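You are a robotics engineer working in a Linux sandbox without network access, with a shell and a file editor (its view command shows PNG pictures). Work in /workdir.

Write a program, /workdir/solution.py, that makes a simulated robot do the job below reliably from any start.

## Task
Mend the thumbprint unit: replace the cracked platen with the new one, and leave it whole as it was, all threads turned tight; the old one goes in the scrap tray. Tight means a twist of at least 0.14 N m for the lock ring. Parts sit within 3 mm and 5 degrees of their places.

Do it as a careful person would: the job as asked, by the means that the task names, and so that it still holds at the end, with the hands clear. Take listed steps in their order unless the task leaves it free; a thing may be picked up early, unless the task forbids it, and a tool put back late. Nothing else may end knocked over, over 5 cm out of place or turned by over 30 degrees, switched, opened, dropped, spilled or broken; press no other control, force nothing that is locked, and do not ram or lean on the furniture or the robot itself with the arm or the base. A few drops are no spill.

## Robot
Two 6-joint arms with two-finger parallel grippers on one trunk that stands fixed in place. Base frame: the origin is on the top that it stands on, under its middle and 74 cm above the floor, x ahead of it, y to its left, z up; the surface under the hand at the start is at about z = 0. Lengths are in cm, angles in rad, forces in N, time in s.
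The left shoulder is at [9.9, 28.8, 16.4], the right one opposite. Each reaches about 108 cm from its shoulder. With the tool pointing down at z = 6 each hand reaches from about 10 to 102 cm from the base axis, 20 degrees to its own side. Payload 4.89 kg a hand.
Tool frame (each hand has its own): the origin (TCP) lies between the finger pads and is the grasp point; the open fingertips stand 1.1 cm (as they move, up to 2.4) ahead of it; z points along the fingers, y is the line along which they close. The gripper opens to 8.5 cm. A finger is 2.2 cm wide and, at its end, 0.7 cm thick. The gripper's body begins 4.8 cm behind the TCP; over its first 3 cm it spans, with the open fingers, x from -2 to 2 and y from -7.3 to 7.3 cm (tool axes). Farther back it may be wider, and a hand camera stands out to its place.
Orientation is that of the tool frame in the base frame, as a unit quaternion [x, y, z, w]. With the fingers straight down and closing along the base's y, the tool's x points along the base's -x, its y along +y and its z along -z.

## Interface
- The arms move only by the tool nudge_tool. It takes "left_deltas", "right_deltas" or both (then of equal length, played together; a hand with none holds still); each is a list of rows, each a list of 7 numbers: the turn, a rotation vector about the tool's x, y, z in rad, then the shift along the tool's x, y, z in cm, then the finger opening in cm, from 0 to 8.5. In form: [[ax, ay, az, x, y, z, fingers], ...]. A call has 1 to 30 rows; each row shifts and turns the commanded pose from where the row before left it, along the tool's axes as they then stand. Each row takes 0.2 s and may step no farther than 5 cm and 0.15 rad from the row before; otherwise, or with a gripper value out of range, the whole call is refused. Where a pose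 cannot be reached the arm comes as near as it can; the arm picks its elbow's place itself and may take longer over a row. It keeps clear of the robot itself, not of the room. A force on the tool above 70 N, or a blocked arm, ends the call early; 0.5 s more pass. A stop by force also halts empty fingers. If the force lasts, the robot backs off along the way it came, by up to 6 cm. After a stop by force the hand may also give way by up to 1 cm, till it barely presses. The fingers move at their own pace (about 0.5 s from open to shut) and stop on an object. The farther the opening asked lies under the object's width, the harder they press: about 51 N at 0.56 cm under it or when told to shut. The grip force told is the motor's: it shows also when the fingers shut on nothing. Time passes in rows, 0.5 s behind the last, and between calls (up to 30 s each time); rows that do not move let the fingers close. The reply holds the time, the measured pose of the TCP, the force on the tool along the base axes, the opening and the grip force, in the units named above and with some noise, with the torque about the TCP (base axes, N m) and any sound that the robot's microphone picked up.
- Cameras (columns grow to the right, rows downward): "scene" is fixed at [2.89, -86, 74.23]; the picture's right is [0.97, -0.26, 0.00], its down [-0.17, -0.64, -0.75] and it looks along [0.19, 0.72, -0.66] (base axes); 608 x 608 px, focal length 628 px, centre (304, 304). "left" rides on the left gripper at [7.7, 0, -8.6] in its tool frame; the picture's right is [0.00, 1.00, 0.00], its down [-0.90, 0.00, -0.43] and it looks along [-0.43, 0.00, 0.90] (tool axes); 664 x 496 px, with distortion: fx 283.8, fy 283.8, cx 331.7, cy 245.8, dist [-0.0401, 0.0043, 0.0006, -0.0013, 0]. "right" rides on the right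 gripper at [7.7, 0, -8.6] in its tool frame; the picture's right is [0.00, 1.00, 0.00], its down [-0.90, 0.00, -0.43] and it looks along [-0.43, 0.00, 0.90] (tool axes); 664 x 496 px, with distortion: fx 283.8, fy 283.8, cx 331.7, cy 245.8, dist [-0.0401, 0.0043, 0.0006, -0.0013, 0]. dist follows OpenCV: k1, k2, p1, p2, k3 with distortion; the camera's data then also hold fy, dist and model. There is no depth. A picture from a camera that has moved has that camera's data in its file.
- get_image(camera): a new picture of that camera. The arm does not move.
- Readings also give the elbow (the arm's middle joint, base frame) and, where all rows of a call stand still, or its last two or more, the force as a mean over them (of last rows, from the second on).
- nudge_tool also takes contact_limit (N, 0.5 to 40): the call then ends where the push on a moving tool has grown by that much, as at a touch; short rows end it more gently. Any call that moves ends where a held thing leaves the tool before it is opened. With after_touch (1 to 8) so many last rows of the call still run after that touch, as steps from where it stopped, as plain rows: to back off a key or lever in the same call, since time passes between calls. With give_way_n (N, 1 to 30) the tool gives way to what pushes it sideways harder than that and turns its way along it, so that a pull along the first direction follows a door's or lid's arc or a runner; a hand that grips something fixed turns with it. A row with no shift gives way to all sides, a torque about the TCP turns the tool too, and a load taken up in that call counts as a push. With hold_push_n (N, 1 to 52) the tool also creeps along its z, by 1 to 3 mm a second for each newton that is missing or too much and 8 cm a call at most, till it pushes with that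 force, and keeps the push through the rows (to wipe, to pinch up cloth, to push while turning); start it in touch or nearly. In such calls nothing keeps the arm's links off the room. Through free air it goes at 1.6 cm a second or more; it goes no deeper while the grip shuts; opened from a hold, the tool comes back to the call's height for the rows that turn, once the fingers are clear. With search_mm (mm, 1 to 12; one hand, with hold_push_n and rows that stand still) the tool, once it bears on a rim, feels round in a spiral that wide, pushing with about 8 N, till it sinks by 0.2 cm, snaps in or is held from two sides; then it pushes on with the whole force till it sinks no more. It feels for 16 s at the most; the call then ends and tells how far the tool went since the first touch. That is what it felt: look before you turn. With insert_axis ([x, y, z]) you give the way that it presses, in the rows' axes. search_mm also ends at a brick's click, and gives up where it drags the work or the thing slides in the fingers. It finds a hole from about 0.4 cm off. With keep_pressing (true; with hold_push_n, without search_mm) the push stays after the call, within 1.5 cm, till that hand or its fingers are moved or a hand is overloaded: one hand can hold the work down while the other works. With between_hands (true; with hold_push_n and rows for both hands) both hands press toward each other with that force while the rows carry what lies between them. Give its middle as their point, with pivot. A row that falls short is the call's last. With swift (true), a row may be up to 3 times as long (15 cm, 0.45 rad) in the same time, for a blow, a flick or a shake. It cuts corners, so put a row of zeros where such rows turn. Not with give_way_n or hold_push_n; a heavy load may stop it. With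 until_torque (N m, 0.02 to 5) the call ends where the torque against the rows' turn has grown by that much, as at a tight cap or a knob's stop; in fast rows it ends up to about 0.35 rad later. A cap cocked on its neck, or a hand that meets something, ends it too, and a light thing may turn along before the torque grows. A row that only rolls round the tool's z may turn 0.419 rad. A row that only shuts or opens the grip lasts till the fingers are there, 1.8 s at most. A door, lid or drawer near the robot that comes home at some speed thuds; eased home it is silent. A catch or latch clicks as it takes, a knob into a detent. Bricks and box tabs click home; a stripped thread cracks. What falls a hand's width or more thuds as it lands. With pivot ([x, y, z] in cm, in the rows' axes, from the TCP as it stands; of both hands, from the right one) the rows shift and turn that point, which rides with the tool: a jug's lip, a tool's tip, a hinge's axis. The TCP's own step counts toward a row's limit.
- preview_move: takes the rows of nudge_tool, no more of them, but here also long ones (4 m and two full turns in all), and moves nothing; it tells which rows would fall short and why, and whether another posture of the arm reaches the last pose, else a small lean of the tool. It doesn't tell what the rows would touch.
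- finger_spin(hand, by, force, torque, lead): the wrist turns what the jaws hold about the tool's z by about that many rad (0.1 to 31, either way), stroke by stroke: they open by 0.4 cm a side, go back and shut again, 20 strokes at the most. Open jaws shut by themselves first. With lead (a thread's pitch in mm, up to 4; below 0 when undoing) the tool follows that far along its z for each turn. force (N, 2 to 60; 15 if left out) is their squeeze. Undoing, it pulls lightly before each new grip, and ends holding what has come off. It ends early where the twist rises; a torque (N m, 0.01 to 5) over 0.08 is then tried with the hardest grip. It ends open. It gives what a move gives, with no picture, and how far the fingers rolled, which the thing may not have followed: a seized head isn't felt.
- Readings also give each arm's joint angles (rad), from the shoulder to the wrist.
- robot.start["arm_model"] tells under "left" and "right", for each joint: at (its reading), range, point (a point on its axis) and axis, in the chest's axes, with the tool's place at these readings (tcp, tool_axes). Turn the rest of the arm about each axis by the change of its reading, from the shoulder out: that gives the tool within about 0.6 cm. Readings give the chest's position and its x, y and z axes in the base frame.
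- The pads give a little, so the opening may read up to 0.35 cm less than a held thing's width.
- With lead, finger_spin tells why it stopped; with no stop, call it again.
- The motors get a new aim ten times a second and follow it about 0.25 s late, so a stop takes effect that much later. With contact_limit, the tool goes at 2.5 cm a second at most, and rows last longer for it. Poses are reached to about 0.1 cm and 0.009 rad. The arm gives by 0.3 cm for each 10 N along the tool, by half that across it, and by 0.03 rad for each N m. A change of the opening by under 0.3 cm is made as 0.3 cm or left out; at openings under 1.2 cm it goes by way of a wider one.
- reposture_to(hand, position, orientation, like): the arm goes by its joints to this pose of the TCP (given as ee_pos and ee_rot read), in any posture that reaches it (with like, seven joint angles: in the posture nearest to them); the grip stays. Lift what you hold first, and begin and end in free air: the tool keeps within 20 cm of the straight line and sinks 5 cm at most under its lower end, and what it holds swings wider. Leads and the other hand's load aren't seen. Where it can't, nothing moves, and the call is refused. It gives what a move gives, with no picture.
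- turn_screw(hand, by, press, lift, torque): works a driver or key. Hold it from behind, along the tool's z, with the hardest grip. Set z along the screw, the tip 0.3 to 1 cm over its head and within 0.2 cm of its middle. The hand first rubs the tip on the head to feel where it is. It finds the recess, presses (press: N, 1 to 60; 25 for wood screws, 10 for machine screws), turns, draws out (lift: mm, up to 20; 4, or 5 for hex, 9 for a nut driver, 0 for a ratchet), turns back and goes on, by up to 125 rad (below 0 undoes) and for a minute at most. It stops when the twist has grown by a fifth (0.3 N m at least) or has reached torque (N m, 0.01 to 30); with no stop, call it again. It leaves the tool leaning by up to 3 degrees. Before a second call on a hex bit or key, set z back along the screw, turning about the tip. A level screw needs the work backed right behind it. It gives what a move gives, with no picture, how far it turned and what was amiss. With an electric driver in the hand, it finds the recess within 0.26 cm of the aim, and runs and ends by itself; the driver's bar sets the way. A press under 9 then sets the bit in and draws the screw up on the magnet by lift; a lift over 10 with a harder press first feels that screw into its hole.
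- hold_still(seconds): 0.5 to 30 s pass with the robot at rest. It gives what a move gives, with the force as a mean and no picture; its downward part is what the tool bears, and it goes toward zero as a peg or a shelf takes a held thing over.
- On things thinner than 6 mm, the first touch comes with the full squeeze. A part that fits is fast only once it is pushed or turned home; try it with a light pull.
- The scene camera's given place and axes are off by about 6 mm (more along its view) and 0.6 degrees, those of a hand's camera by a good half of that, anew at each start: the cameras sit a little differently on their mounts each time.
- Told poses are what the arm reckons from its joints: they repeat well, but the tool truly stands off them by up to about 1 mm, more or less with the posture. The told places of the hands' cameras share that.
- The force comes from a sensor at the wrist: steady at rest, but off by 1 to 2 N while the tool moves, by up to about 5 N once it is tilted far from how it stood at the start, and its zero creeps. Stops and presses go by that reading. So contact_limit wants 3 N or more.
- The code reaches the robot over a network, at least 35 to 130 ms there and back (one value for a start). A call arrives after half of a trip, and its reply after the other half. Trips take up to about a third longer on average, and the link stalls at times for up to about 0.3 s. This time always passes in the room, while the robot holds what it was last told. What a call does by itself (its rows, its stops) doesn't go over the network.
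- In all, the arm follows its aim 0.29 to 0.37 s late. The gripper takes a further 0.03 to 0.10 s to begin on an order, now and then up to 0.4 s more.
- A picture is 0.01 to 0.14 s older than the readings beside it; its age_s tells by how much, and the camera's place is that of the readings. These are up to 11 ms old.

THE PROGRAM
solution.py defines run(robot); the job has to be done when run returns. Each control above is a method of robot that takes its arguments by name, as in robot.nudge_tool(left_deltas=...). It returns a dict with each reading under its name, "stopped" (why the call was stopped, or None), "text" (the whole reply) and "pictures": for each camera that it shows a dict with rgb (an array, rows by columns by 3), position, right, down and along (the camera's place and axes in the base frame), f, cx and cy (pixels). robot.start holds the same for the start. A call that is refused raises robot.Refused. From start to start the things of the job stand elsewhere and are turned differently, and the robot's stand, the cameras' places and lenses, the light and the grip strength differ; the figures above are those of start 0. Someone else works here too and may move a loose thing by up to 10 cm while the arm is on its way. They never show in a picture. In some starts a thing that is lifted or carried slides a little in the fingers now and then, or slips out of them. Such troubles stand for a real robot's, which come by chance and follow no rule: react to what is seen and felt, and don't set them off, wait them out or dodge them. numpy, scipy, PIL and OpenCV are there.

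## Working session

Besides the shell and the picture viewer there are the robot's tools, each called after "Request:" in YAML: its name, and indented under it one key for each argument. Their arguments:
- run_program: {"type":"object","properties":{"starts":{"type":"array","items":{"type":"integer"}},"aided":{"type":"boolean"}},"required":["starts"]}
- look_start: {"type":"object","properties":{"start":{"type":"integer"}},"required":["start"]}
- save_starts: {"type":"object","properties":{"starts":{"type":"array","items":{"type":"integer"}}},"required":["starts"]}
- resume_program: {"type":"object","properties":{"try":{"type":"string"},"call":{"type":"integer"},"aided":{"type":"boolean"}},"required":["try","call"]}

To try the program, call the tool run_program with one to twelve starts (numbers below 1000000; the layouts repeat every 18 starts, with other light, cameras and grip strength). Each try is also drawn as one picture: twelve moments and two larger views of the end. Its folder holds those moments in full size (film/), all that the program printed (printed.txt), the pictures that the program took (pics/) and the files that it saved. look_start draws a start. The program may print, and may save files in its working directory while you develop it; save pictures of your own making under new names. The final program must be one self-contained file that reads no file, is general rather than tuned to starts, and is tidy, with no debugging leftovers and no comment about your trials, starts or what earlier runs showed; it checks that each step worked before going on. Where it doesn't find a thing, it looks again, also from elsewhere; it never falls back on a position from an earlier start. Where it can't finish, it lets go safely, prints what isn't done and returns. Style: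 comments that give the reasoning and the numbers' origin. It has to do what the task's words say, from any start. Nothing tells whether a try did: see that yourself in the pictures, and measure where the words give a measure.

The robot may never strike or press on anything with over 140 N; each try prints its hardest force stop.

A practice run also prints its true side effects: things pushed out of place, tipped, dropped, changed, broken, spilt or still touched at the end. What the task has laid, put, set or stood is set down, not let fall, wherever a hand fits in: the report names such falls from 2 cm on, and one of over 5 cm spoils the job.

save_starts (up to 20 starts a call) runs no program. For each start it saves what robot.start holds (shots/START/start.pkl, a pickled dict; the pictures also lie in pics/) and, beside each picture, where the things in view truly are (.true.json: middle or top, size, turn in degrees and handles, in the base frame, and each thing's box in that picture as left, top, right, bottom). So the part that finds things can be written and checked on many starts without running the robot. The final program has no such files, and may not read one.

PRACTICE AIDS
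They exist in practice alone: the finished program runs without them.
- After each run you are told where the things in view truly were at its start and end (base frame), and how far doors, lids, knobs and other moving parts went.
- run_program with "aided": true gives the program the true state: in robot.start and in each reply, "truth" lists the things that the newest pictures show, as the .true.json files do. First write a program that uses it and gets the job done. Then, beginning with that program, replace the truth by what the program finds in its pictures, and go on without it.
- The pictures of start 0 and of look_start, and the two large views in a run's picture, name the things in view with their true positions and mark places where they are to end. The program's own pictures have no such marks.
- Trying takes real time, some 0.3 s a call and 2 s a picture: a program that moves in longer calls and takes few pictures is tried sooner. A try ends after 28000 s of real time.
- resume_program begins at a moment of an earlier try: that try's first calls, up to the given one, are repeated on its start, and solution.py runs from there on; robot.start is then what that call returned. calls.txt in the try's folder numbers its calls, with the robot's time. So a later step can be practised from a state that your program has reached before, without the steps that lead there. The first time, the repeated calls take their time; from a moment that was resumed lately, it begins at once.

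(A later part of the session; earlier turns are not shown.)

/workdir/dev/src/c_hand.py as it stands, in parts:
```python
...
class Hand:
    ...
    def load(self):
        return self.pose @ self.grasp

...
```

```bash
cd /workdir && cat dev/src/d_job.py
```

```text
# ---------------------------------------------------------------------------------------------------
# The job

HIGH = 34.0     # the TCP's height for looking round: the leaflet, the tallest thing here, stands 27 cm
CLEAR = 10.2    # things are carried with their foot at this height, 1.3 cm over the whole unit
LEAD = 0.15 / (2 * np.pi)  # the ring's travel for each rad; its thread has a pitch of 1.5 mm
AROUND = np.arange(0, 2 * np.pi, np.pi / 8)
MAST = np.array([[x, y, 10.0] for x in range(-10, 7, 2) for y in (-3, 3)] + [[x, 0, 60.0] for x in (-6, -3, 0)])


class Job:
    def __init__(self, robot):
        readings = dict(robot.start)
        self.hands = [Hand(robot, side, readings) for side in ('right', 'left')]
        self.hand, self.helper = self.hands
        self.table = Table()
        self.at = {}  # the poses of the unit, the tray and the parts that stand on the table
        self.stack = [OLD, SEAL, RING, GUIDE]  # what is in the unit, from the bottom up
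        self.tall = np.zeros((0, 3))

    # ----- Knowing the table

    def survey(self):
        """Find the unit, the tray and the new platen, and map the table."""
        for hand in self.hands:
            hand.go(shifted(hand.pose, (HIGH + 2 - hand.pose[2, 3]) * Z))
        # The hand that is farther out on its own side moves first, and so makes room for the other.
        order = sorted(self.hands, key=lambda hand: hand.outward * hand.pose[1, 3])
        things = {WHOLE.name: WHOLE, TRAY.name: TRAY, NEW.name: NEW}
        seen = {name: [] for name in things}
        for x, y, turn in ((32, 16, 0), (20, 16, 0), (16, 12, 1.2), (26, 30, 0), (18, 14, -1.2), (42, 18, 0)):
            for hand in order:
                hand.go(tool_at((x, hand.outward * y, HIGH), -hand.outward * turn))
            for hand in order:
                view = hand.look()
                self.table.add(view)
                for name, thing in things.items():
                    seen[name] += sightings(view, thing, view.hidden())
            self.at = {name: pose for name in things for pose in agreed(seen[name])}
            if len(self.at) == len(things) and x < 30:
                break
        else:
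            raise Trouble('not found: ' + ', '.join(name for name in things if name not in self.at))
        self.map_tall()
        side = self.at[UNIT.name][1, 3] + self.at[NEW.name][1, 3]
        self.hand, self.helper = self.hands if side < 10 else self.hands[::-1]
        self.stand_by(self.helper)

    def map_tall(self):
        """Take whatever else covers the table to be as tall as the leaflet."""
        known = [(pose[:3, 3], RADIUS[name] + 2) for name, pose in self.at.items()]
        strange = self.table.strange(known + [(hand.base, 13) for hand in self.hands] + [(-2 * X, 10)])
        edge = strange & (cv2.erode(strange.astype(np.uint8), np.ones((3, 3))) == 0)
        self.tall = self.table.CELLS[edge] + 27 * Z

    def stand_by(self, hand):
        hand.go(shifted(hand.pose, max(0, HIGH - 6 - hand.pose[2, 3]) * Z), tool_at((28, hand.outward * 30, HIGH + 2), 0))

    def obstacles(self, but=None):
        """Columns (x, y, top) along the outlines of all that stands on the table."""
        columns = [self.tall, MAST]
        for name, pose in self.at.items():
            if name != but:
                columns.append(moved(pose, COLUMNS[name]))
        return np.concatenate(columns)

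    def crowding(self, tool, opening, columns):
        """How much the hand at this pose intrudes on a margin of 3 cm round the obstacles."""
        fingers = [[0, side * (opening / 2 + 0.4), tip_ahead(opening) - 1.0, 1.1] for side in (-1, 1)]
        balls = np.r_[HAND_BALLS, fingers]
        apart = moved(tool, balls[:, :3])[:, None] - columns
        apart[..., 2] = np.maximum(apart[..., 2], 0)
        room = np.linalg.norm(apart, axis=2).min(axis=1) - balls[:, 3]
        return np.sum(np.maximum(3 - room, 0) ** 2)

    def free_spots(self):
        """Spots of bare table near the unit with room for the open hand, the handiest first."""
        cells = self.table.CELLS
        room = cv2.distanceTransform(self.table.bare.astype(np.uint8), cv2.DIST_L2, 5)
        for name, pose in self.at.items():
            room = np.minimum(room, np.linalg.norm(cells - pose[:3, 3], axis=-1) - RADIUS[name])
        for columns, margin in ((self.tall, 4), (MAST, 3)):
            for column in columns:
                room = np.minimum(room, np.linalg.norm(cells[..., :2] - column[:2], axis=-1) - margin)
        merit = (np.minimum(room, 8) - 0.2 * np.linalg.norm(cells - self.at[UNIT.name][:3, 3], axis=-1)
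                 - 0.1 * np.maximum(0, cells[..., 1] * self.helper.outward))
        # The upright hand cannot come down within 23 cm of its arm's base.
        merit[(room < 4.5) | (abs(np.linalg.norm(cells - self.hand.base, axis=-1) - 48) > 20)] = -np.inf
        while merit.max() > -np.inf:
            spot = cells[np.unravel_index(merit.argmax(), merit.shape)]
            merit[np.linalg.norm(cells - spot, axis=-1) < 6] = -np.inf
            yield spot

    # ----- Moving about

    def travel(self, hand, target):
        """Go up, across and down to a pose, turning where there is most room for the camera to swing."""
        start = hand.pose
        below = start[2, 3] - hand.load[2, 3] + (1.8 if hand.held is SEAL and OLD not in self.stack else 0) if hand.held else 2.5
        start, end = (shifted(tool, max(0, CLEAR + below - tool[2, 3]) * Z) for tool in (start, target))
        if np.linalg.norm((start - end)[:2, 3]) < 1.5 and abs(hand.heading(start) - hand.heading(end)) < 0.2:
            return hand.go(target)
        first, last, columns = hand.heading(start), hand.heading(end), self.obstacles()
        ways = [[start, end]]
        for share in (0, 0.5, 1):
            place = start[:3, 3] + share * (end - start)[:3, 3]
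            if max(abs(heading - hand.middle(place)) for heading in (first, last)) < WRIST:
                ways.append([start, shifted(start, place - start[:3, 3]), shifted(end, place - end[:3, 3]), end])
        way = min(ways, key=lambda way: round(max(self.crowding(tool, hand.reads('finger_gap'), columns)
                                                  for leg in zip(way, way[1:]) for tool in hand.path(*leg))))
        return hand.go(*way, target)

    def best(self, hand, tools, opening, but=None):
        """Of these poses the one in reach with most room, and then with least turning."""
        columns, now = self.obstacles(but), hand.heading(hand.pose)
        tools = [tool for tool in tools if hand.can_head(heading_of(tool), tool[:3, 3])]
        tools.sort(key=lambda tool: self.crowding(tool, opening, columns) + 0.2 * abs(hand.heading(tool) - now))
        for tool in tools[:8]:
            if hand.reaches(shifted(hand.pose, max(0, 16 - hand.pose[2, 3]) * Z), shifted(tool, 10 * Z), shifted(tool, -0.5 * Z)):
                return tool
        return None

    # ----- Seeing the unit and the held part

    def calibrate(self):
        """Fit the camera's mount and the unit's pose together, to views from four sides and two heights."""
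        hand = self.hand
        for _ in range(3):
            place = self.at[UNIT.name][:3, 3]
            self.travel(hand, tool_at(place + 24 * Z, hand.middle(place)))
            view = hand.look()
            found = sightings(view, WHOLE, view.hidden())
            if found:
                self.at[UNIT.name] = found[0][1]
                if np.linalg.norm(found[0][1][:3, 3] - place) < 2:
                    break
        place = self.at[UNIT.name][:3, 3]
        views = []
        for turn, z in ((-2.3, 19), (-2.3, 13), (-0.8, 13), (0.8, 13), (2.3, 13), (2.3, 19), (0.8, 19)):
            hand.go(tool_at(place + z * Z, hand.middle(place) + turn))
            hand.rest(1)
            views.append(hand.look())
        pose, share = fit(views, [view.hidden() for view in views], WHOLE.shapes, self.at[UNIT.name],
                          standing(UNIT), hand.mount, (20, 14, 9, 5, 3, 2, 1.5))
        note('calibrated', hand.mount, share)
        if share < 0.7:
            raise Trouble('the views of the unit do not agree')
        self.at[UNIT.name] = pose
        for view in views:
            self.table.add(view)
        self.map_tall()

    def see_unit(self, view, *hiding):
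        """Measure the unit again, for it stands loose and every push can shift it."""
        pose = self.at[UNIT.name]
        top = block(5.6, 5.6, 5, 9) if GUIDE in self.stack else drum(4.6, 5, 9)
        mask = view.hidden(moved(pose, top), *hiding)
        pose, share = fit([view], [mask], UNIT.shapes, pose, standing(UNIT))
        if share < 0.75:
            guess = coarse(view, UNIT.shapes, [turned(pose, turn) for turn in np.arange(-0.3, 0.31, 0.04)], grid(1.8, 0.12), mask)
            pose, share = max((pose, share), fit([view], [mask], UNIT.shapes, guess, standing(UNIT)), key=lambda one: one[1])
        note('unit', pose[:2, 3], np.degrees(yaw_of(pose)), share)
        if share < 0.5:
            raise Trouble('the unit is not where it was')
        self.at[UNIT.name] = pose
        return pose

    def see_held(self, view):
        """Measure how the held part sits in the fingers; returns its pose."""
        hand, thing, mask = self.hand, self.hand.held, view.hidden()
        expected = view.tool @ hand.grasp
        twist = 0.02 if thing.period else 0
        pose, share = fit([view], [mask], thing.shapes, expected, [0.3, 0.1, 0, 0, 0, twist])
        guess = coarse(view, thing.shapes, [expected @ pose_of(turn=tilt * Y) for tilt in np.arange(-0.3, 0.31, 0.1)],
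                       grid(1.4, 0.1, expected[:3, 0], expected[:3, 2]), mask)
        slid, more = fit([view], [mask], thing.shapes, guess, [0.5, 0.1, 0.5, 0, 0.2, twist])
        note('held', thing.name, (np.linalg.inv(expected) @ pose)[:3, 3], share, '| free', (np.linalg.inv(expected) @ slid)[:3, 3],
             np.degrees(lean_of(np.linalg.inv(expected) @ slid)), more)
        if more > share + 0.15:
            pose = slid
        hand.grasp = np.linalg.inv(view.tool) @ pose
        return pose

    # ----- Taking parts and setting them down

    def close_on(self, thing, pose):
        hand = self.hand
        hand.tare()
        hand.fingers(thing.width - 0.4 if thing is SEAL else 0)
        note('closed', thing.name, hand.reads('finger_gap'), hand.reads('finger_force'), hand.reads('force') - hand.zero)
        if not hand.grips(thing) or abs(hand.reads('finger_gap') - thing.width) > 0.4:
            hand.fingers(opening_for(thing))
            raise Trouble(f'the fingers missed the {thing.name}')
        # The fingers centre it and square it up; its x is taken along the heading from here on.
        hand.held = thing
        hand.grasp = np.linalg.inv(hand.pose) @ pose_of(pose[:3, 3], heading_of(hand.pose) * Z)
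        hand.grasp[1, 3] = 0
        self.see_held(hand.look())

    def grips_for(self, thing, pose, pitch=0.0):
        """The tool's poses for taking an upright part from all sides."""
        headings = yaw_of(pose) + np.arange(0, 2 * np.pi, thing.period or np.pi / 8)
        # A pitched hand turns about its pads' ends, and stays as high at their lower corner.
        pad = pose[:3, 3] + (thing.grip - 2.0 + 1.1 * np.sin(abs(pitch))) * Z
        return [tool_at(pad, heading, pitch) @ pose_of(-2.0 * Z) for heading in headings]

    def reach_into_unit(self, thing, heading=None):
        """Bring the open fingers round the unit's topmost part and close them."""
        hand = self.hand
        seat = shifted(self.at[UNIT.name], thing.seat * Z)
        tool = self.best(hand, self.grips_for(thing, seat), opening_for(thing)) if heading is None else \
            tool_at(seat[:3, 3] + thing.grip * Z, heading)
        if tool is None:
            raise Trouble('the unit is out of reach')
        hand.opening = opening_for(thing)
        self.travel(hand, shifted(tool, (13 - tool[2, 3]) * Z))
        before = self.at[UNIT.name]
        tool = self.see_unit(hand.look()) @ np.linalg.inv(before) @ tool
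        hand.go(shifted(tool, (11.6 - tool[2, 3]) * Z))
        if hand.feel(tool[:3, 3] - hand.pose[:3, 3], 6, 0.4):
            raise Trouble(f'the fingers met something beside the {thing.name}')
        hand.settle(tool)
        self.close_on(thing, shifted(self.at[UNIT.name], thing.seat * Z))

    def fetch(self, thing):
        """Pick a part up from the table, looking at it on the way in case it has been moved."""
        hand, opening = self.hand, opening_for(thing)
        hand.opening = opening
        for _ in range(4):
            pose = self.at[thing.name]
            tool = next((tool for pitch in (0, 0.25, -0.25, 0.5, -0.5)
                         for tool in [self.best(hand, self.grips_for(thing, pose, pitch), opening, thing.name)]
                         if tool is not None), None)
            if tool is None:
                raise Trouble(f'the {thing.name} is out of reach')
            self.travel(hand, shifted(tool, 11 * Z))
            view = hand.look()
            found = [seen for _, seen in sightings(view, thing, view.hidden())]
            note('fetch', thing.name, pose[:3, 3], [seen[:2, 3] for seen in found])
            if not found:
                raise Trouble(f'the {thing.name} is not where it was')
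            seen = min(found, key=lambda seen: np.linalg.norm((seen - pose)[:3, 3]))
            self.at[thing.name] = seen = alike(thing, seen, pose)
            if np.linalg.norm((seen - pose)[:3, 3]) > 1.5:
                continue
            tool = seen @ np.linalg.inv(pose) @ tool
            hand.go(shifted(tool, (thing.height - thing.grip + 3.4) * Z))
            view = hand.look()
            near, share = fit([view], [view.hidden()], thing.shapes, seen, standing(thing), reaches=(8, 5, 3, 2, 1.5))
            note('near', near[:2, 3], share)
            if share < 0.45:
                continue
            tool = near @ np.linalg.inv(seen) @ tool
            hand.go(shifted(tool, (thing.height - thing.grip + 2.8) * Z))
            if hand.feel(tool[:3, 3] - hand.pose[:3, 3], 5, 0.3):
                hand.go(shifted(hand.pose, 6 * Z))
                continue
            hand.settle(tool)
            self.close_on(thing, near)
            self.taken_from = self.at.pop(thing.name)
            return
        raise Trouble(f'could not pick up the {thing.name}')

    def holding(self, hand, place, yaws):
        """The tool's poses that stand the held part upright at a place."""
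        return [pose_of(place, yaw * Z) @ np.linalg.inv(hand.grasp) for yaw in yaws]

    def park(self):
        """Stand the held part on a free spot of the table."""
        hand, thing = self.hand, self.hand.held
        for spot in self.free_spots():
            tool = self.best(hand, self.holding(hand, spot, heading_of(hand.pose) + AROUND), opening_for(thing))
            note('spot', spot, tool is not None)
            if tool is not None:
                break
        else:
            raise Trouble('no free spot on the table')
        self.travel(hand, shifted(tool, 2.5 * Z))
        pose = self.see_held(hand.look())
        hand.go(*self.holding(hand, spot + 0.6 * Z, [yaw_of(pose)]))
        if not hand.feel(-1.6 * Z, 3.5, 0.12):
            raise Trouble(f'found no table under the {thing.name}')
        note('parked', thing.name, hand.load[:3, 3])
        self.at[thing.name] = pose_of(hand.load[:3, 3] * [1, 1, 0], yaw_of(hand.load) * Z)
        hand.release(opening_for(thing))
        hand.go(shifted(hand.pose, 6 * Z))

    # ----- Taking the unit apart

    def lift_off(self):
        """Draw the held part straight up off the stack.

        A push fit may hold more than the 18 N that the unit weighs. So the pull is kept to the 12 N that
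        4.5 mm of the arm's give make, and the part is rocked about its foot, ever wider, till it is free.
        """
        hand, thing = self.hand, self.hand.held
        hand.play([np.r_[0, 0, 0, -0.15 * Z]] * 3 + [np.zeros(6)])
        for rock, axis in [(rock, axis) for rock in (0.015, 0.03, 0.045, 0.06, 0.08) for axis in (X, Y)]:
            note('pull', thing.name, rock, hand.pose[2, 3], hand.push, hand.reads('moment'))
            if hand.push > -5:
                break
            hand.play([np.r_[sense * rock * axis, 0, 0, 0] for sense in (1, 0, -1, -1, 0, 1, 0)], pivot=[0, 0, thing.grip])
        else:
            hand.play([np.r_[0, 0, 0, 0.15 * Z]] * 3)
            hand.release(opening_for(thing))
            raise Trouble(f'the {thing.name} does not come off')
        hand.go(shifted(hand.pose, (CLEAR - hand.load[2, 3]) * Z), step=0.6)
        note('lifted', hand.push)
        self.stack.remove(thing)

    def remove_guide(self):
        self.reach_into_unit(GUIDE)
        self.guide_turn = yaw_of(self.hand.load) - yaw_of(self.at[UNIT.name])
        self.lift_off()
        self.park()

    def stroke_start(self, sense):
        place = self.at[UNIT.name][:3, 3]
        return self.hand.middle(place) - sense * 2.5

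    def regrip_ring(self, heading):
        """Open, roll back to this heading and take the ring again, centred on the unit as it now stands."""
        hand = self.hand
        foot = hand.load[2, 3]
        hand.release(opening_for(RING))
        turn = heading - hand.heading(hand.pose)
        count = int(abs(turn) / 0.4) + 1
        hand.play([[0, 0, -turn / count, 0, 0, 0]] * count + [np.zeros(6)])
        pose = shifted(self.see_unit(hand.look()), foot * Z)
        hand.settle(tool_at(pose[:3, 3] + RING.grip * Z, heading))
        self.close_on(RING, pose)

    def remove_ring(self):
        hand = self.hand
        self.reach_into_unit(RING, self.stroke_start(1))
        for k in range(6):
            hand.play([[0, 0, -0.05, 0, 0, -0.05 * LEAD], np.zeros(6)])
            note('undo', hand.reads('moment'), hand.reads('force'))
        for stroke in range(8):
            count = int((self.stroke_start(-1) - hand.heading(hand.pose)) / 0.25)
            hand.play([[0, 0, -0.25, 0, 0, -0.25 * LEAD]] * count + [np.zeros(6)])
            note('stroke', hand.load[:3, 3], hand.reads('moment'), hand.reads('force'))
            level = hand.pose
            if not hand.feel(0.5 * Z, 5, 0.1):
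                break
            hand.settle(level)
            self.regrip_ring(self.stroke_start(1))
        else:
            raise Trouble('the lock ring does not come off')
        self.lift_off()
        self.park()

    def remove_seal(self):
        hand = self.hand
        self.reach_into_unit(SEAL)
        hand.fingers(0)
        for k in range(5):
            hand.play([[0, 0, 0, 0, 0, -0.1], np.zeros(6)])
            note('lift', hand.pose[2, 3], hand.reads('force'))
        hand.go(shifted(hand.pose, 4 * Z), step=0.6)
        self.stack.remove(SEAL)
        view = hand.look()
        pose = self.see_held(view) @ pose_of((OLD.seat - SEAL.seat) * Z)
        note('old', coloured(view, OLD._replace(shapes=[rim(1.8, 3.2)]), pose, view.hidden()))
        self.stack.remove(OLD)
        self.part_them()
        self.scrap(self.helper)
        self.stand_by(self.helper)
        self.park()

    def part_them(self):
        """Pull the cracked platen out of the held seal with the other hand.

        The hands meet at a right angle, each pitched 45 degrees toward the other: the helper takes the
        platen's foot from the side, and the working hand draws the seal off along its fingers.
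        """
        hand, helper = self.hand, self.helper
        across = -hand.outward * np.pi / 2
        meet = np.array([28, -3 * hand.outward, 17.0])
        self.travel(hand, tool_at(meet, across))
        hand.go(tool_at(meet, across, np.pi / 4))
        self.see_held(hand.look())
        seal = hand.load
        # The 2.2 cm wide fingers pass 4 mm beyond the seal, their pads' middle on the platen's axis.
        tool = tool_at(moved(seal, -1.5 * Z), -across, np.pi / 4) @ pose_of(-1.3 * Z)
        helper.opening = 5
        back = tool @ pose_of(-9 * Z)
        helper.go(shifted(turned(tool_at(back[:3, 3], 0), 0), 8 * Z), back)
        helper.go(tool @ pose_of(-3.5 * Z))
        if helper.feel(tool[:3, 3] - helper.pose[:3, 3], 6, 0.4):
            raise Trouble('the hands met')
        helper.settle(tool)
        helper.fingers(0)
        if not helper.grips(OLD):
            raise Trouble('the helper missed the cracked platen')
        helper.held, helper.grasp = OLD, np.linalg.inv(helper.pose) @ seal @ pose_of((OLD.seat - SEAL.seat) * Z)
        for k in range(8):
            hand.play([[0, 0, 0, 0, 0, -0.1]] * 2 + [np.zeros(6)])
            note('part', hand.reads('force'), helper.reads('force'), helper.reads('finger_gap'))
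        hand.go(hand.pose @ pose_of(-4 * Z), step=0.6)
        hand.go(tool_at(hand.pose[:3, 3] + [0, 9 * hand.outward, 0], across))

    def scrap(self, hand):
        """Lay the held cracked platen in the middle of the tray."""
        place = self.at[TRAY.name][:3, 3]
        heading = hand.heading(hand.pose)
        hand.go(tool_at(hand.pose[:3, 3], heading))
        self.travel(hand, tool_at(place + 15 * Z, heading))
        view = hand.look()
        found = sightings(view, TRAY, view.hidden(cloud_of(OLD, hand.load)))
        note('tray', place, [(share, pose[:2, 3]) for share, pose in found])
        if found:
            self.at[TRAY.name] = found[0][1]
            place = found[0][1][:3, 3]
        self.travel(hand, tool_at(place + 4.5 * Z, heading))
        if not hand.feel(-2.5 * Z, 3.5, 0.15):
            raise Trouble('found no tray under the cracked platen')
        note('scrapped', hand.pose[:3, 3])
        hand.release(4.2)
        hand.go(shifted(hand.pose, 8 * Z))
        hand.look()

    # ----- Putting it together

    def line_up(self, foot, yaw):
        """Hold the part upright on the unit's axis with its foot at this height, measuring both at once."""
        hand = self.hand
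        for _ in range(4):
            view = hand.look()
            held = self.see_held(view)
            unit = self.see_unit(view, cloud_of(hand.held, held))
            goal = pose_of(unit[:3, 3] + foot * Z, (yaw_of(unit) + yaw) * Z)
            note('line', (goal - held)[:3, 3])
            near = np.linalg.norm((goal - held)[:3, 3]) < 0.1
            hand.settle(goal @ np.linalg.inv(hand.grasp))
            if near:
                return

    def bring(self, mouth, yaws):
        """Carry the held part to the unit, and line it up just over the height where it meets the stack."""
        hand, unit = self.hand, self.at[UNIT.name]
        tool = self.best(hand, self.holding(hand, unit[:3, 3] + mouth * Z, yaws), hand.held.width)
        if tool is None:
            raise Trouble('the unit is out of reach')
        self.travel(hand, shifted(tool, (CLEAR - mouth) * Z))
        self.line_up(mouth + 0.4, yaw_of(tool @ hand.grasp) - yaw_of(unit))

    def lower(self, foot):
        """Lower the held part till its foot is within 2 mm of this height, trying round about if it meets a rim."""
        hand = self.hand
        line = hand.pose
        hand.tare()
        for radius, angle in [(0, 0)] + [(radius, angle) for radius in (0.08, 0.16) for angle in np.arange(6) * np.pi / 3]:
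            if radius:
                aside = [radius * np.cos(angle), radius * np.sin(angle), hand.pose[2, 3] + 0.25 - line[2, 3]]
                hand.feel(0.25 * Z, 10)
                hand.settle(shifted(line, aside))
            hand.feel((foot - 0.3 - hand.load[2, 3]) * Z, 5, 0.12)
            note('lowered', hand.held.name, radius, hand.load[:3, 3], hand.reads('force'))
            if hand.load[2, 3] < foot + 0.2:
                return
        raise Trouble(f'the {hand.held.name} does not go in')

    def press_home(self, thing, opening, force):
        """Press a part down with the fingertips, which stand on its top either side of the glass."""
        hand = self.hand
        hand.opening = opening
        top = self.at[UNIT.name][:3, 3] + (thing.seat + thing.height + tip_ahead(opening)) * Z
        over = tool_at(top * [1, 1, 0] + 11.8 * Z, hand.heading(hand.pose))
        hand.go(over)
        hand.settle(over)
        hand.tare()
        hand.feel((top[2] - 0.3 - hand.pose[2, 3]) * Z, 4, 0.15)
        note('touch', hand.pose[2, 3] - top[2])
        hand.press(force, top[2] - 0.4)
        hand.ease()
        note('pressed', hand.pose[2, 3] - top[2], hand.push)
        self.check(thing)

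    def leave(self):
        hand, thing = self.hand, self.hand.held
        hand.release(opening_for(thing))
        self.stack.append(thing)
        self.check(thing)

    def check(self, thing):
        hand = self.hand
        hand.go(shifted(hand.pose, (13 - hand.pose[2, 3]) * Z), step=1.5)
        view = hand.look()
        unit = self.see_unit(view)
        pose, share = fit([view], [view.hidden()], thing.shapes, shifted(unit, thing.seat * Z), [0.2, 0.2, 0.3, 0.1, 0.1, 0.05 * bool(thing.period)])
        note('left', thing.name, (np.linalg.inv(unit) @ pose)[:3, 3], np.degrees(lean_of(pose)), share)

    def fit_platen(self):
        self.fetch(NEW)
        if lean_of(self.hand.pose @ DOWN) > 0.1:
            self.park()
            self.fetch(NEW)
        self.bring(6.3, np.arange(0, 2 * np.pi, np.pi / 8))
        self.lower(NEW.seat)
        self.leave()

    def fit_seal(self):
        hand = self.hand
        self.fetch(SEAL)
        self.bring(8.7, np.arange(0, 2 * np.pi, np.pi / 8))
        hand.tare()
        hand.press(20, hand.pose[2, 3] - hand.load[2, 3] + SEAL.seat)
        hand.ease()
        self.leave()
        self.press_home(SEAL, 2.45, 25)

    def fit_ring(self):
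        hand = self.hand
        self.fetch(RING)
        self.bring(8.7, [self.stroke_start(-1)])
        self.lower(6.0)
        for stroke in range(8):
            hand.rest(3, hold_push_n=5)
            count = int((hand.heading(hand.pose) - self.stroke_start(1)) / 0.15)
            stopped = hand.play([[0, 0, 0.15, 0, 0, 0.15 * LEAD]] * count, until_torque=0.15)
            note('screw', count, hand.load[:3, 3], hand.reads('moment'), hand.reads('force'), stopped)
            if stopped:
                break
            self.regrip_ring(self.stroke_start(-1))
        else:
            raise Trouble('the lock ring does not get tight')
        self.regrip_ring(hand.middle(hand.pose[:3, 3]) + 0.5)
        hand.rest(3, hold_push_n=10)
        for k in range(16):
            hand.play([[0, 0, 0.04, 0, 0, 0], np.zeros(6), np.zeros(6)])
            note('tighten', hand.heading(hand.pose), hand.reads('moment'), hand.reads('force'))
            if abs(hand.reads('moment')[2]) > 0.27:
                break
        self.leave()

    def fit_guide(self):
        hand = self.hand
        self.fetch(GUIDE)
        turn = yaw_of(hand.load) - yaw_of(self.taken_from)
        self.bring(8.7, yaw_of(self.at[UNIT.name]) + self.guide_turn + turn + np.array([0.0]))
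        self.lower(GUIDE.seat + 0.15)
        self.leave()
        self.press_home(GUIDE, 3.6, 47)


RADIUS = {UNIT.name: 8.9, TRAY.name: 8.2, GUIDE.name: 3.9, RING.name: 2.2, SEAL.name: 1.7, NEW.name: 1.4, OLD.name: 1.4}
COLUMNS = {thing.name: np.concatenate([shape.points[::max(1, len(shape.points) // 24)] for shape in thing.shapes])
           for thing in (RING, SEAL, NEW, OLD)}
for _thing, _boxes in ((UNIT, ((13, 12, 1.5), (8, 8, 5))), (TRAY, ((13, 10, 2.8),)), (GUIDE, ((5.5, 5.5, 3.85),))):
    COLUMNS[_thing.name] = np.concatenate([grid(0.5, 0.125) * [length, width, 0] + top * Z for length, width, top in _boxes])


def opening_for(thing):
    return thing.width + 1.7


def alike(thing, pose, to):
    """Of the poses in which a thing looks like this, the one whose yaw is nearest to another's."""
    turn = yaw_of(pose) - yaw_of(to)
    return turned(pose, (wrapped(turn, thing.period) if thing.period else 0) - turn)


def agreed(found):
    """The best of the sightings that another view bears out, in a list that is empty if there is none.

    A picture of a thing on the leaflet seems to stand elsewhere from each viewpoint.
    """
    support = [sum(share for share, other in found if np.linalg.norm((other - pose)[:3, 3]) < 2) + 0.1 * own for own, pose in found]
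    return [found[np.argmax(support)][1]] if found and max(support) > 1.25 else []


def run(robot):
    job = Job(robot)
    for step in (job.survey, job.calibrate, job.remove_guide, job.remove_ring, job.remove_seal,
                 job.fit_platen, job.fit_seal, job.fit_ring, job.fit_guide):
        note('STEP', step.__name__)
        step()
    job.stand_by(job.hand)
```

View /workdir/start0/pics/000_scene.png

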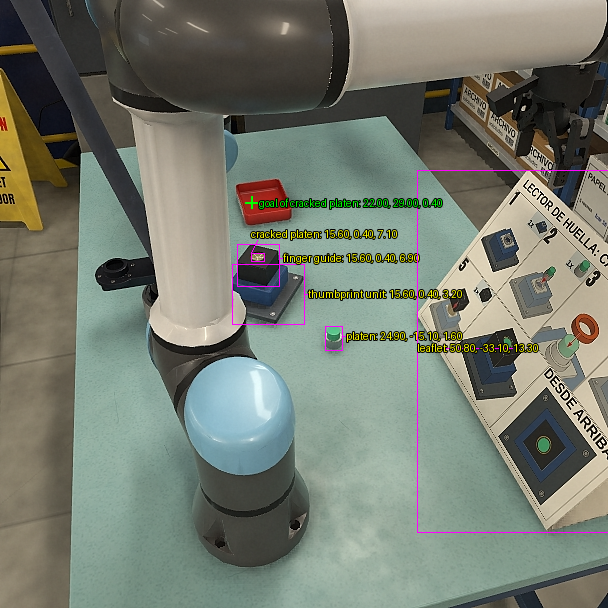

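```bash
cd /workdir && ls runs/016_start7 | head -20; cut -c1-210 runs/016_start7/log.txt | grep -v '^ *[0-9.]* c[0-9]*   v' | head -170; cat dev/vt.py dev/pm.py dev/lg.sh
```

```text
calls.txt
film
film.png
log.txt
pics
printed.txt
solution.py
v000.pkl
v001.pkl
v002.pkl
v003.pkl
v004.pkl
v005.pkl
v006.pkl
v007.pkl
v008.pkl
v009.pkl
v010.pkl
v011.pkl
v012.pkl
   0.0 c0 STEP survey
  19.1 c11 STEP calibrate
  49.9 c34 calibrated [-0.17 -0.06 -0.24 -0.   -0.    0.  ] 0.95
  49.9 c34 STEP remove_guide
  52.9 c37 unit [  9.85 -14.64] 131.72 1.0
  62.4 c45    SOUND pop
  64.2 c45 closed finger guide 5.47 39.4 [-0.7  0.6  1. ]
  64.2 c46 held finger guide [-0.07 -0.01  0.  ] 0.92 | free [-0.05 -0.01 -0.02] 0.34 0.92
  66.0 c47 pull finger guide 0.01 8.62 -0.3 [-0.08  0.01 -0.01]
  68.6 c48 lifted 0.2
  68.6 c49 spot [ -7. -16.   0.] True
  71.8 c51 held finger guide [0. 0. 0.] 0.97 | free [ 0.04  0.   -0.03] 0.48 0.96
  75.3 c53 parked finger guide [ -6.97 -15.97   0.02]
  78.0 c55 STEP remove_ring
  85.9 c58 unit [  9.84 -14.67] 131.57 0.9
  96.9 c66 closed lock ring 4.32 39.2 [ 2.9  2.3 -0.4]
  96.9 c67 held lock ring [-0.02  0.    0.  ] 0.63 | free [-0.04 -0.    0.  ] 0.33 0.62
  98.4 c68 undo [-0.11 -0.09 -0.26] [-1.1  0.7  2.4]
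  99.5 c69 undo [-0.04 -0.02 -0.25] [-0.3  0.4  1. ]
 100.7 c70 undo [-0.19 -0.05 -0.24] [-0.5  1.6  0.7]
 101.8 c71 undo [-0.24  0.04 -0.19] [-0.1  1.7  1. ]
 102.9 c72 undo [-0.23 -0.1  -0.17] [-1.   1.2  1.1]
 104.1 c73 undo [-0.16  0.   -0.17] [-0.3  1.2  0.3]
 108.6 c74 stroke [  9.82 -14.67   5.7 ] [-0.22  0.09 -0.05] [ 1.9 -2.4  1.1]
 114.3 c78 unit [  9.86 -14.65] 131.66 0.99
 121.9 c84 closed lock ring 4.32 39.7 [-3.3  3.7  0.3]
 121.9 c85 held lock ring [ 0.   -0.01  0.  ] 0.72 | free [-0.66  0.02  0.55] 3.98 0.6
 127.2 c86 stroke [  9.8  -14.66   5.84] [-0.03 -0.04 -0.05] [-0.8  0.9 -2.2]
 133.1 c90 unit [  9.85 -14.64] 131.66 0.99
 140.7 c96 closed lock ring 4.39 39.2 [-0.2 -0.4  3.1]
 140.7 c97 held lock ring [ 0.01 -0.01  0.  ] 0.75 | free [-0.68  0.01  0.58] 4.29 0.58
 145.8 c98 stroke [  9.89 -14.65   5.95] [-0.18 -0.07 -0.04] [ 2.5 -1.8  1.1]
 151.6 c102 unit [  9.85 -14.64] 131.7 0.99
 155.8 c105 closed lock ring 4.39 39.5 [ 0.   0.  -0.2]
 155.8 c106 held lock ring [-0. -0.  0.] 0.71 | free [-0.   -0.01 -0.02] 0.36 0.71
 160.8 c107 stroke [  9.84 -14.7    6.12] [-0.2   0.01 -0.01] [ 0.1  1.4 -0.5]
 164.3 c109 pull lock ring 0.01 10.09 -2.0 [-0.2  -0.1  -0.01]
 166.4 c110 lifted -2.0
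 166.4 c111 spot [20. -2.  0.] True
 169.6 c113 held lock ring [-0. -0.  0.] 1.0 | free [-0.05  0.    0.03] 0.63 1.0
 173.2 c115 parked lock ring [19.99 -2.06  0.05]
 175.8 c117 STEP remove_seal
 178.7 c120 unit [  9.86 -14.7 ] 131.74 0.92
 188.7 c128 closed seal 3.29 19.4 [ 0.3  0.  -0.6]
 188.7 c129 held seal [ 0.01 -0.01  0.  ] 0.8 | free [-0.01 -0.01  0.06] 0.81 0.85
 191.2 c131 lift 9.94 [-0.3  0.8  0.1]
 192.4 c132 lift 10.04 [-0.2  1.1  0. ]
 193.5 c133 lift 10.12 [-0.2  1.3 -0.1]
 194.6 c134 lift 10.21 [0.  0.4 0.3]
 195.8 c135 lift 10.28 [-0.4  0.7  0.1]
 198.1 c137 held seal [-0.  0.  0.] 0.82 | free [-0.03  0.    0.05] 0.73 0.82
 198.1 c137 old 0.61
 204.1 c140 held seal [ 0. -0. -0.] 0.68 | free [-0.   -0.    0.07] 2.29 0.8
 221.9 c150 part [ 0.6  2.5 -0.6] [ 0.3 -1.4 -1. ] 2.76
 223.4 c151 part [ 1.3  4.9 -3.7] [-0.4 -4.9  1.5] 2.76
 224.7 c152 part [ 2.2  7.7 -4.8] [-0.8 -7.6  3.3] 2.76
 226.1 c153 part [ 1.3  8.4 -6.2] [-0.2 -8.5  4.8] 2.76
 227.4 c154 part [ 1.   7.6 -6.8] [ 0.1 -8.   5.6] 2.76
 228.7 c155 part [ 0.6  7.8 -6.6] [ 0.3 -8.2  5.2] 2.76
 230.1 c156 part [ 1.2  8.8 -6.6] [ 0.3 -8.8  5. ] 2.76
 231.4 c157 part [ 1.1  7.3 -4.6] [-0.1 -6.9  3.9] 2.76
 241.1 c163 tray [22.7  13.84  0.  ] [(np.float64(0.8992805755395683), array([21.9 , 13.27]))]
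 246.2 c165 scrapped [21.99 13.25  3.15]
 254.6 c171 spot [ 25. -12.   0.] True
 257.4 c173 held seal [ 0. -0.  0.] 0.94 | free [ 0.03 -0.   -0.03] 1.32 0.96
 261.2 c175 parked seal [ 25.02 -11.95   0.  ]
 263.8 c177 STEP fit_platen
 266.1 c180 fetch new platen [28.97 -5.01  0.  ] [array([28.24, -4.93])]
 267.8 c182 near [28.21 -4.7 ] 0.05
 269.5 c185 fetch new platen [28.24 -4.93  0.  ] [array([ 29.51, -14.75])]
 274.3 c188 fetch new platen [ 29.51 -14.75   0.  ] [array([ 29.52, -14.72])]
 276.1 c190 near [ 29.53 -14.72] 0.87
 287.3 c198 closed new platen 2.81 40.0 [-0.1  0.   1.5]
 287.3 c199 held new platen [-0.   -0.01  0.  ] 0.52 | free [0.34 0.01 0.17] 10.86 0.68
 290.9 c202 held new platen [-0.   -0.01 -0.  ] 0.5 | free [-0.38 -0.03  0.01] 9.78 0.79
 290.9 c202 unit [  9.83 -14.7 ] 131.55 0.92
 290.9 c202 line [ 0.32 -0.12 -3.42]
 297.5 c208 held new platen [-0.    0.02  0.  ] 0.63 | free [-0.03  0.02  0.03] 0.43 0.64
 297.5 c208 unit [  9.84 -14.69] 131.64 1.0
 297.5 c208 line [-0.02 -0.05 -0.01]
 306.5 c214 lowered new platen 0 [  9.8  -14.71   5.64] [-0.2  0.9  1.7]
 309.1 c217 unit [  9.82 -14.72] 131.62 1.0
 309.1 c217 left new platen [-0.17 -0.06  5.75] 6.54 0.91
 309.1 c217 STEP fit_seal
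 312.1 c220 fetch seal [ 25.02 -11.95   0.  ] [array([ 25.01, -11.99])]
 314.1 c222 near [ 25.02 -11.97] 1.0
 323.7 c230 closed seal 3.36 18.9 [-0.1  0.1  0. ]
 323.7 c231 held seal [ 0.01 -0.    0.  ] 1.0 | free [-0.01 -0.01  0.03] 0.12 1.0
 327.4 c234 held seal [-0. -0. -0.] 0.94 | free [-0. -0.  0.] 1.01 0.94
 327.4 c234 unit [  9.82 -14.69] 131.64 1.0
 327.4 c234 line [ 0.04  0.05 -1.15]
 333.6 c240 held seal [ 0.  0. -0.] 0.96 | free [-0.02  0.    0.03] 0.02 0.95
 333.6 c240 unit [  9.85 -14.69] 131.65 1.0
 333.6 c240 line [ 0.02  0.04 -0.06]
 340.7 c246 press [  9.86 -14.64  11.46] [0.4 0.2 0. ] 3.36
 341.9 c247 press [  9.8  -14.55  11.37] [ 0.4  0.2 -0.2] 3.36
 343.0 c248 press [  9.88 -14.63  11.2 ] [-0.4  0.4  2.1] 3.36
 344.1 c249 press [  9.88 -14.63  11.19] [-0.5 -0.2  3.7] 3.36
 345.4 c250 press [  9.89 -14.62  10.99] [-0.4  1.   4.6] 3.36
 346.6 c251 press [  9.9  -14.61  10.95] [-0.6  0.6  6.2] 3.36
 347.7 c252 press [  9.9  -14.6   10.87] [-1.  -0.4  9.9] 3.36
 348.9 c253 press [  9.88 -14.61  10.83] [ 0.4  0.9 11.4] 3.36
 350.0 c254 press [  9.86 -14.62  10.68] [ 0.9  0.8 10.9] 3.36
 351.1 c255 press [  9.86 -14.61  10.59] [ 0.5  0.3 13.2] 3.36
 352.3 c256 press [  9.86 -14.59  10.45] [ 1.1 -0.4 13.2] 3.36
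 353.4 c257 press [  9.86 -14.59  10.32] [ 0.4  0.  12.9] 3.36
 354.6 c258 press [  9.89 -14.62  10.12] [-1.   1.8 12.4] 3.31
 355.7 c259 press [  9.9  -14.63   9.93] [ 0.   0.6 12.1] 3.31
 356.8 c260 press [  9.92 -14.59   9.86] [ 0.   0.1 13.6] 3.31
 358.0 c261 press [  9.9  -14.59   9.7 ] [ 0.   0.1 13. ] 3.31
 362.0 c265 unit [  9.84 -14.7 ] 131.63 1.0
 362.0 c265 left seal [ 0.03 -0.02  7.53] 1.75 0.88
 371.6 c272 touch 0.28
 372.7 c273 press [  9.86 -14.66  10.75] [-0.1 -0.1  5.4] 2.45
 373.8 c274 press [  9.89 -14.68  10.73] [-1.8  0.1  8.4] 2.45
 375.0 c275 press [  9.87 -14.69  10.7 ] [ 0.5 -0.2 10.3] 2.45
 376.1 c276 press [  9.86 -14.68  10.66] [ 0.3 -0.4 12.9] 2.45
 377.2 c277 press [  9.86 -14.65  10.52] [ 0.2 -1.  12.8] 2.45
 378.4 c278 press [  9.86 -14.68  10.46] [-0.3  0.6 16.9] 2.47
 379.5 c279 press [  9.86 -14.65  10.46] [ 0.5 -1.1 23.5] 2.47
 380.7 c280 press [  9.89 -14.63  10.45] [-1.9 -1.1 29.4] 2.52
 382.3 c281 pressed 0.01 2.0
 383.7 c283 unit [  9.83 -14.7 ] 131.66 1.0
 383.7 c283 left seal [-0.02 -0.    7.29] 0.87 0.82
 383.7 c283 STEP fit_ring
 386.6 c286 fetch lock ring [19.99 -2.06  0.  ] [array([19.88, -2.08])]
 388.4 c288 near [19.9  -2.08] 0.87
 399.7 c296 closed lock ring 4.39 38.9 [ 1.   0.3 -0.4]
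 399.7 c297 held lock ring [-0.02 -0.01  0.  ] 0.96 | free [-0.04 -0.01 -0.01] 1.06 0.98
 408.3 c301 held lock ring [ 0.02 -0.    0.  ] 0.78 | free [-0.07 -0.01  0.07] 0.51 0.82
 408.3 c301 unit [  9.84 -14.7 ] 131.71 1.0
 408.3 c301 line [ 0.08  0.07 -1.1 ]
 411.1 c304 held lock ring [ 0. -0.  0.] 0.76 | free [-0.09 -0.    0.07] 0.79 0.83
 411.1 c304 unit [  9.84 -14.68] 131.73 1.0
 411.1 c304 line [-0.01  0.02  0.02]
 417.5 c305 lowered lock ring 0 [  9.86 -14.72   6.04] [ 0.4  1.5 -1.7]
 426.9 c308 screw 33 [  9.83 -14.76   5.93] [-0.09  0.31  0.01] [2.  0.2 1.8] None
 431.6 c311 unit [  9.86 -14.77] 131.61 1.0
 439.2 c317 closed lock ring 4.27 39.7 [0.5 0.2 0.4]
 439.2 c318 held lock ring [-0.  0.  0.] 0.79 | free [-0.79 -0.05  0.65] 4.84 0.59
 448.9 c321 screw 33 [  9.86 -14.74   5.81] [-0.29  0.05  0.02] [0.1 1.6 1. ] None
 453.6 c324 unit [  9.86 -14.76] 131.6 1.0
 455.5 c325 closed lock ring 4.39 39.6 [-0.2 -0.6  0.4]
 455.5 c326 held lock ring [-0.01 -0.   -0.  ] 0.8 | free [-0.04 -0.    0.02] 0.5 0.8
 465.2 c329 screw 33 [  9.84 -14.74   5.7 ] [-0.1  -0.03  0.04] [-0.3  0.8  1.5] None
 469.9 c332 unit [  9.84 -14.77] 131.53 1.0
 477.6 c338 closed lock ring 4.27 40.1 [ 0.  -0.2  0.6]
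 477.6 c339 held lock ring [-0.02 -0.    0.  ] 0.67 | free [-0.68 -0.    0.53] 4.33 0.52
 479.2 c341    STOP stopped in row 27 (right hand): the torque grew by the amount asked; the commanded pose is now the measured one
 485.3 c341 screw 33 [  9.81 -14.76   5.63] [-0.17  0.06 -0.18] [0.4 2.  0.9] stopped in row 27 (right hand): the torque grew by the amount asked; the commanded pose is now the measured one
 488.3 c344 unit [  9.83 -14.81] 131.51 0.87
 496.0 c350 closed lock ring 4.39 39.0 [ 0.2 -0.2  0.2]
 496.0 c351 held lock ring [-0.03 -0.    0.  ] 0.52 | free [-0.62 -0.    0.46] 6.51 0.52
 499.0 c353 tighten 1.39 [-0.24  0.01  0.2 ] [-1.3 -1.6 10.2]
 500.4 c354 tighten 1.36 [-0.07 -0.04  0.22] [-1.7 -2.6 10.1]
 501.7 c355 tighten 1.32 [-0.16  0.04  0.24] [-1.  -2.2  9.8]
 503.0 c356 tighten 1.27 [-0.11 -0.04  0.25] [-1.7 -2.6 10.4]
 504.3 c357 tighten 1.24 [-0.13 -0.04  0.23] [-1.7 -2.3 10.2]
 505.7 c358 tighten 1.2 [-0.16 -0.1   0.36] [-1.5 -0.7  9.4]
 510.0 c362 unit [  9.83 -14.78] 131.57 0.92
 510.0 c362 left lock ring [-0.04 -0.02  5.57] 0.86 0.7
 510.0 c362 STEP fit_guide
 513.0 c365 fetch finger guide [ -6.97 -15.97   0.  ] [array([ -6.98, -16.01]), array([-19.61,  19.64]), array([  4.78, -14.45])]
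 515.4 c367 near [ -6.96 -16.  ] 1.0
 525.0 c373 closed finger guide 5.47 39.7 [ 0.4  0.  -0.5]
 525.0 c374 held finger guide [ 0.03 -0.    0.  ] 0.97 | free [ 0.03 -0.   -0.  ] 0.01 0.96
 528.8 c377 held finger guide [-0.  0.  0.] 0.95 | free [ 0.02  0.   -0.02] 0.4 0.94
 528.8 c377 unit [  9.82 -14.77] 131.63 0.85
 528.8 c377 line [-0.    0.01 -1.07]
 535.2 c383 held finger guide [-0.  0.  0.] 0.91 | free [ 0.02  0.   -0.01] 0.41 0.91
"""offline helpers"""
import pickle, os
_src=''.join(open(f'/workdir/dev/src/{f}').read() for f in sorted(os.listdir('/workdir/dev/src')) if f.endswith('.py'))
exec(compile(_src,'sol','exec'))
np.set_printoptions(precision=3,suppress=True,linewidth=220)
def note(*a): print(*a)
def load(f): return pickle.load(open(f,'rb'))
def lv(f,mount=np.zeros(6),gap=8.5):
    p=load(f)
    if p['rgb'].ndim<3: p['rgb']=cv2.imdecode(p['rgb'],1)
    if 'cam' not in p:
        R=np.array([p['right'],p['down'],p['along']]).T@CAMERA[:3,:3].T
        p['cam']='x'; p['reply']={'x_ee_pos':p['position']-R@CAMERA[:3,3]+[-.02,0,.03],'x_finger_gap':gap}
    r=p['reply']; h=p['cam']
    if mount is None: mount=p['mount']
    v=View(p,r[h+'_ee_pos'],r[h+'_finger_gap'],mount); v.p=p
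    v.truth={t['name']:t for t in (p.get('truth') or [])}
    return v
def tpose(t):
    return pose_of([*t['centre'][:2],t['foot_top_z'][0]],np.radians(t['yaw'])*Z)
def draw(v,items,sc=2):
    im=cv2.resize(np.ascontiguousarray(v.p['rgb'][...,::-1]),None,fx=sc,fy=sc,interpolation=cv2.INTER_CUBIC)
    for shapes,pose,mask in items:
        P,n,c=outline(v,shapes,pose,mask)
        if not len(P): continue
        uv=v.project(moved(pose,P)); e,w=nearest_edges(v,uv,n,c,1.5)
        for x,y,ww,nn in zip(uv,e,w,n):
            good=ww>.25 and abs((x-y)@nn)<1
            cv2.circle(im,tuple(int(a) for a in np.round((x+.5)*sc-.5)),1,(0,255,0) if good else (255,0,255),-1)
    return im
def tile(ims,cols):
    h=max(i.shape[0] for i in ims); w=max(i.shape[1] for i in ims); M=np.zeros((-(-len(ims)//cols)*h,cols*w,3),np.uint8)
    for k,im in enumerate(ims): M[k//cols*h:k//cols*h+im.shape[0],k%cols*w:k%cols*w+im.shape[1]]=im
    return M
import sys, cv2, numpy as np, pickle
# usage: pm.py out cols scale crop files.pkl...
out, cols, sc, crop = sys.argv[1], int(sys.argv[2]), float(sys.argv[3]), sys.argv[4]
ims = []
for f in sys.argv[5:]:
    im = pickle.load(open(f,'rb'))['rgb']; im = (cv2.imdecode(im,1) if im.ndim<3 else im)[..., ::-1].copy()
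    if crop != '-':
        x0, y0, x1, y1 = map(int, crop.split(',')); im = im[y0:y1, x0:x1]
    im = cv2.resize(im, None, fx=sc, fy=sc, interpolation=cv2.INTER_CUBIC if sc > 1 else cv2.INTER_AREA)
    cv2.putText(im, '/'.join(f.split('/')[-2:])[-40:], (4, 14), 0, 0.45, (0, 0, 255), 1)
    ims.append(im)
h = max(i.shape[0] for i in ims); w = max(i.shape[1] for i in ims)
rows = -(-len(ims) // cols)
M = np.zeros((rows * h, cols * w, 3), np.uint8)
for k, im in enumerate(ims):
    M[k // cols * h:k // cols * h + im.shape[0], k % cols * w:k % cols * w + im.shape[1]] = im
cv2.imwrite(out, M)
#!/bin/bash
# lg.sh run n [width]: last n lines
grep -v '^  File\|^    \|^$' /workdir/runs/$1/log.txt | tail -$2 | cut -c1-${3:-190}
```

```bash
cd /workdir && ls shots | head -40 | tr '\n' ' '; python3 - <<'E'
import json,glob,os
for s in range(18):
    fs=glob.glob(f'shots/{s}/**/*.true.json',recursive=True)
    T={}
    for f in fs:
        d=json.load(open(f))
        for t in (d if isinstance(d,list) else d.get('things',[])):
            T[t['name']]=t
    print(s,' | '.join(f"{k[:7]} {t.get('centre',[0,0])[:2]} y{t.get('yaw',0):.0f}" for k,t in T.items() if k not in('finger guide','cracked platen') and 'centre' in t))
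E
cat runs/016_start7/printed.txt | head -30; tail -12 runs/016_start7/log.txt | cut -c1-200
```

```text
0 1 10 11 12 13 14 15 16 17 2 3 4 5 6 7 8 9 0 thumbpr [15.6, 0.4] y-126 | platen [24.9, -15.1] y-26 | leaflet [50.8, -33.1] y-89
1 thumbpr [24.0, -4.5] y-31 | platen [35.2, -17.4] y-25 | scrap t [27.0, 19.0] y-90 | leaflet [49.1, -36.3] y-89
2 thumbpr [22.3, -5.1] y-98 | platen [35.9, -18.4] y-102 | scrap t [17.0, 19.0] y-90 | leaflet [42.6, -44.8] y-99
3 thumbpr [25.0, -8.9] y-135 | platen [26.5, -26.2] y-70 | leaflet [50.3, -31.5] y-78
4 thumbpr [24.0, 1.8] y-72 | platen [11.7, -16.5] y-145 | lock ri [24.0, 1.8] y-72 | scrap t [27.0, 24.0] y-90 | leaflet [53.1, -32.1] y-94
5 thumbpr [21.6, 2.3] y-150 | platen [21.1, -15.6] y133 | lock ri [21.6, 2.3] y-150 | scrap t [32.0, 24.0] y-90 | leaflet [56.0, -33.8] y-102
6 thumbpr [28.9, -5.0] y-95 | platen [13.8, -11.8] y175 | leaflet [44.9, -45.7] y-101
7 thumbpr [9.9, -14.6] y-48 | platen [28.2, -4.9] y-170 | leaflet [39.2, -36.5] y-106
8 thumbpr [17.4, -5.8] y-73 | platen [32.5, -3.1] y-110 | scrap t [27.0, 19.0] y-90 | leaflet [41.8, -35.8] y-85
9 thumbpr [20.0, 2.5] y-152 | platen [20.4, -27.5] y141 | scrap t [22.0, 24.0] y-90 | leaflet [50.2, -36.8] y-92
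10 thumbpr [15.3, 15.0] y110 | platen [4.5, 8.9] y-3 | scrap t [22.6, -11.3] y135
11 thumbpr [31.6, -13.3] y-69 | platen [23.5, -36.3] y110 | lock ri [31.6, -13.3] y-69 | leaflet [53.7, -41.5] y-90
12 thumbpr [13.4, 6.8] y-106 | platen [28.7, 1.8] y12
13 thumbpr [20.7, 3.1] y-68 | platen [31.8, -26.2] y-120 | scrap t [32.0, 24.0] y-90 | leaflet [49.8, -34.0] y-83
14 thumbpr [14.7, -8.9] y-95 | platen [27.7, -9.3] y50 | lock ri [14.7, -8.9] y-95 | scrap t [22.0, 14.0] y-90 | leaflet [45.9, -43.6] y-104
15 thumbpr [22.5, 0.4] y-10 | platen [15.4, -27.4] y29 | leaflet [49.4, -32.2] y-104 | scrap t [32.0, 24.0] y-90
16 thumbpr [31.8, -10.6] y-6 | platen [13.0, -10.9] y151 | leaflet [56.3, -41.5] y-92
17 thumbpr [19.3, 3.5] y-115 | platen [35.9, -18.2] y66 | scrap t [32.0, 24.0] y-90 | leaflet [55.3, -37.3] y-96
time 581.2 calls 414 pics 68
 567.2 c405 press [  9.87 -14.75  11.23] [ 0.2  0.4 19.2] 3.65
 567.2 c406    SOUND snap
 568.4 c406 press [  9.83 -14.76  11.12] [-0.4 -0.9 22.6] 3.67
 570.2 c407 press [  9.87 -14.78  11.14] [-3.   0.  30.7] 3.43
 571.3 c408 press [  9.86 -14.77  11.14] [-1.8 -3.7 36.8] 3.43
 572.5 c409 press [  9.86 -14.79  11.13] [-2.9 -0.8 44.2] 3.48
 573.6 c410 press [  9.87 -14.79  11.12] [-3.6 -2.5 49.9] 3.48
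 573.6 c411    STOP stopped in row 6 (right hand): the held thing left the tool; the commanded pose is now the measured one
 575.8 c411 pressed 0.01 1.7
 577.1 c413   v067 r [  9.69 -15.03  12.99] 0.72 unit9.8,-14.8,0.0/y-48 plat9.8,-14.8,5.5 ring9.8,-14.8,5.6 guid9.8,-14.8,5.0/y-48 old22.0,12.0,-0.2/t90 tray22.0,14.0,0.0
 577.1 c413 unit [  9.85 -14.76] 131.53 0.91
 577.1 c413 left finger guide [-0.    0.02  4.96] 1.57 0.87
```

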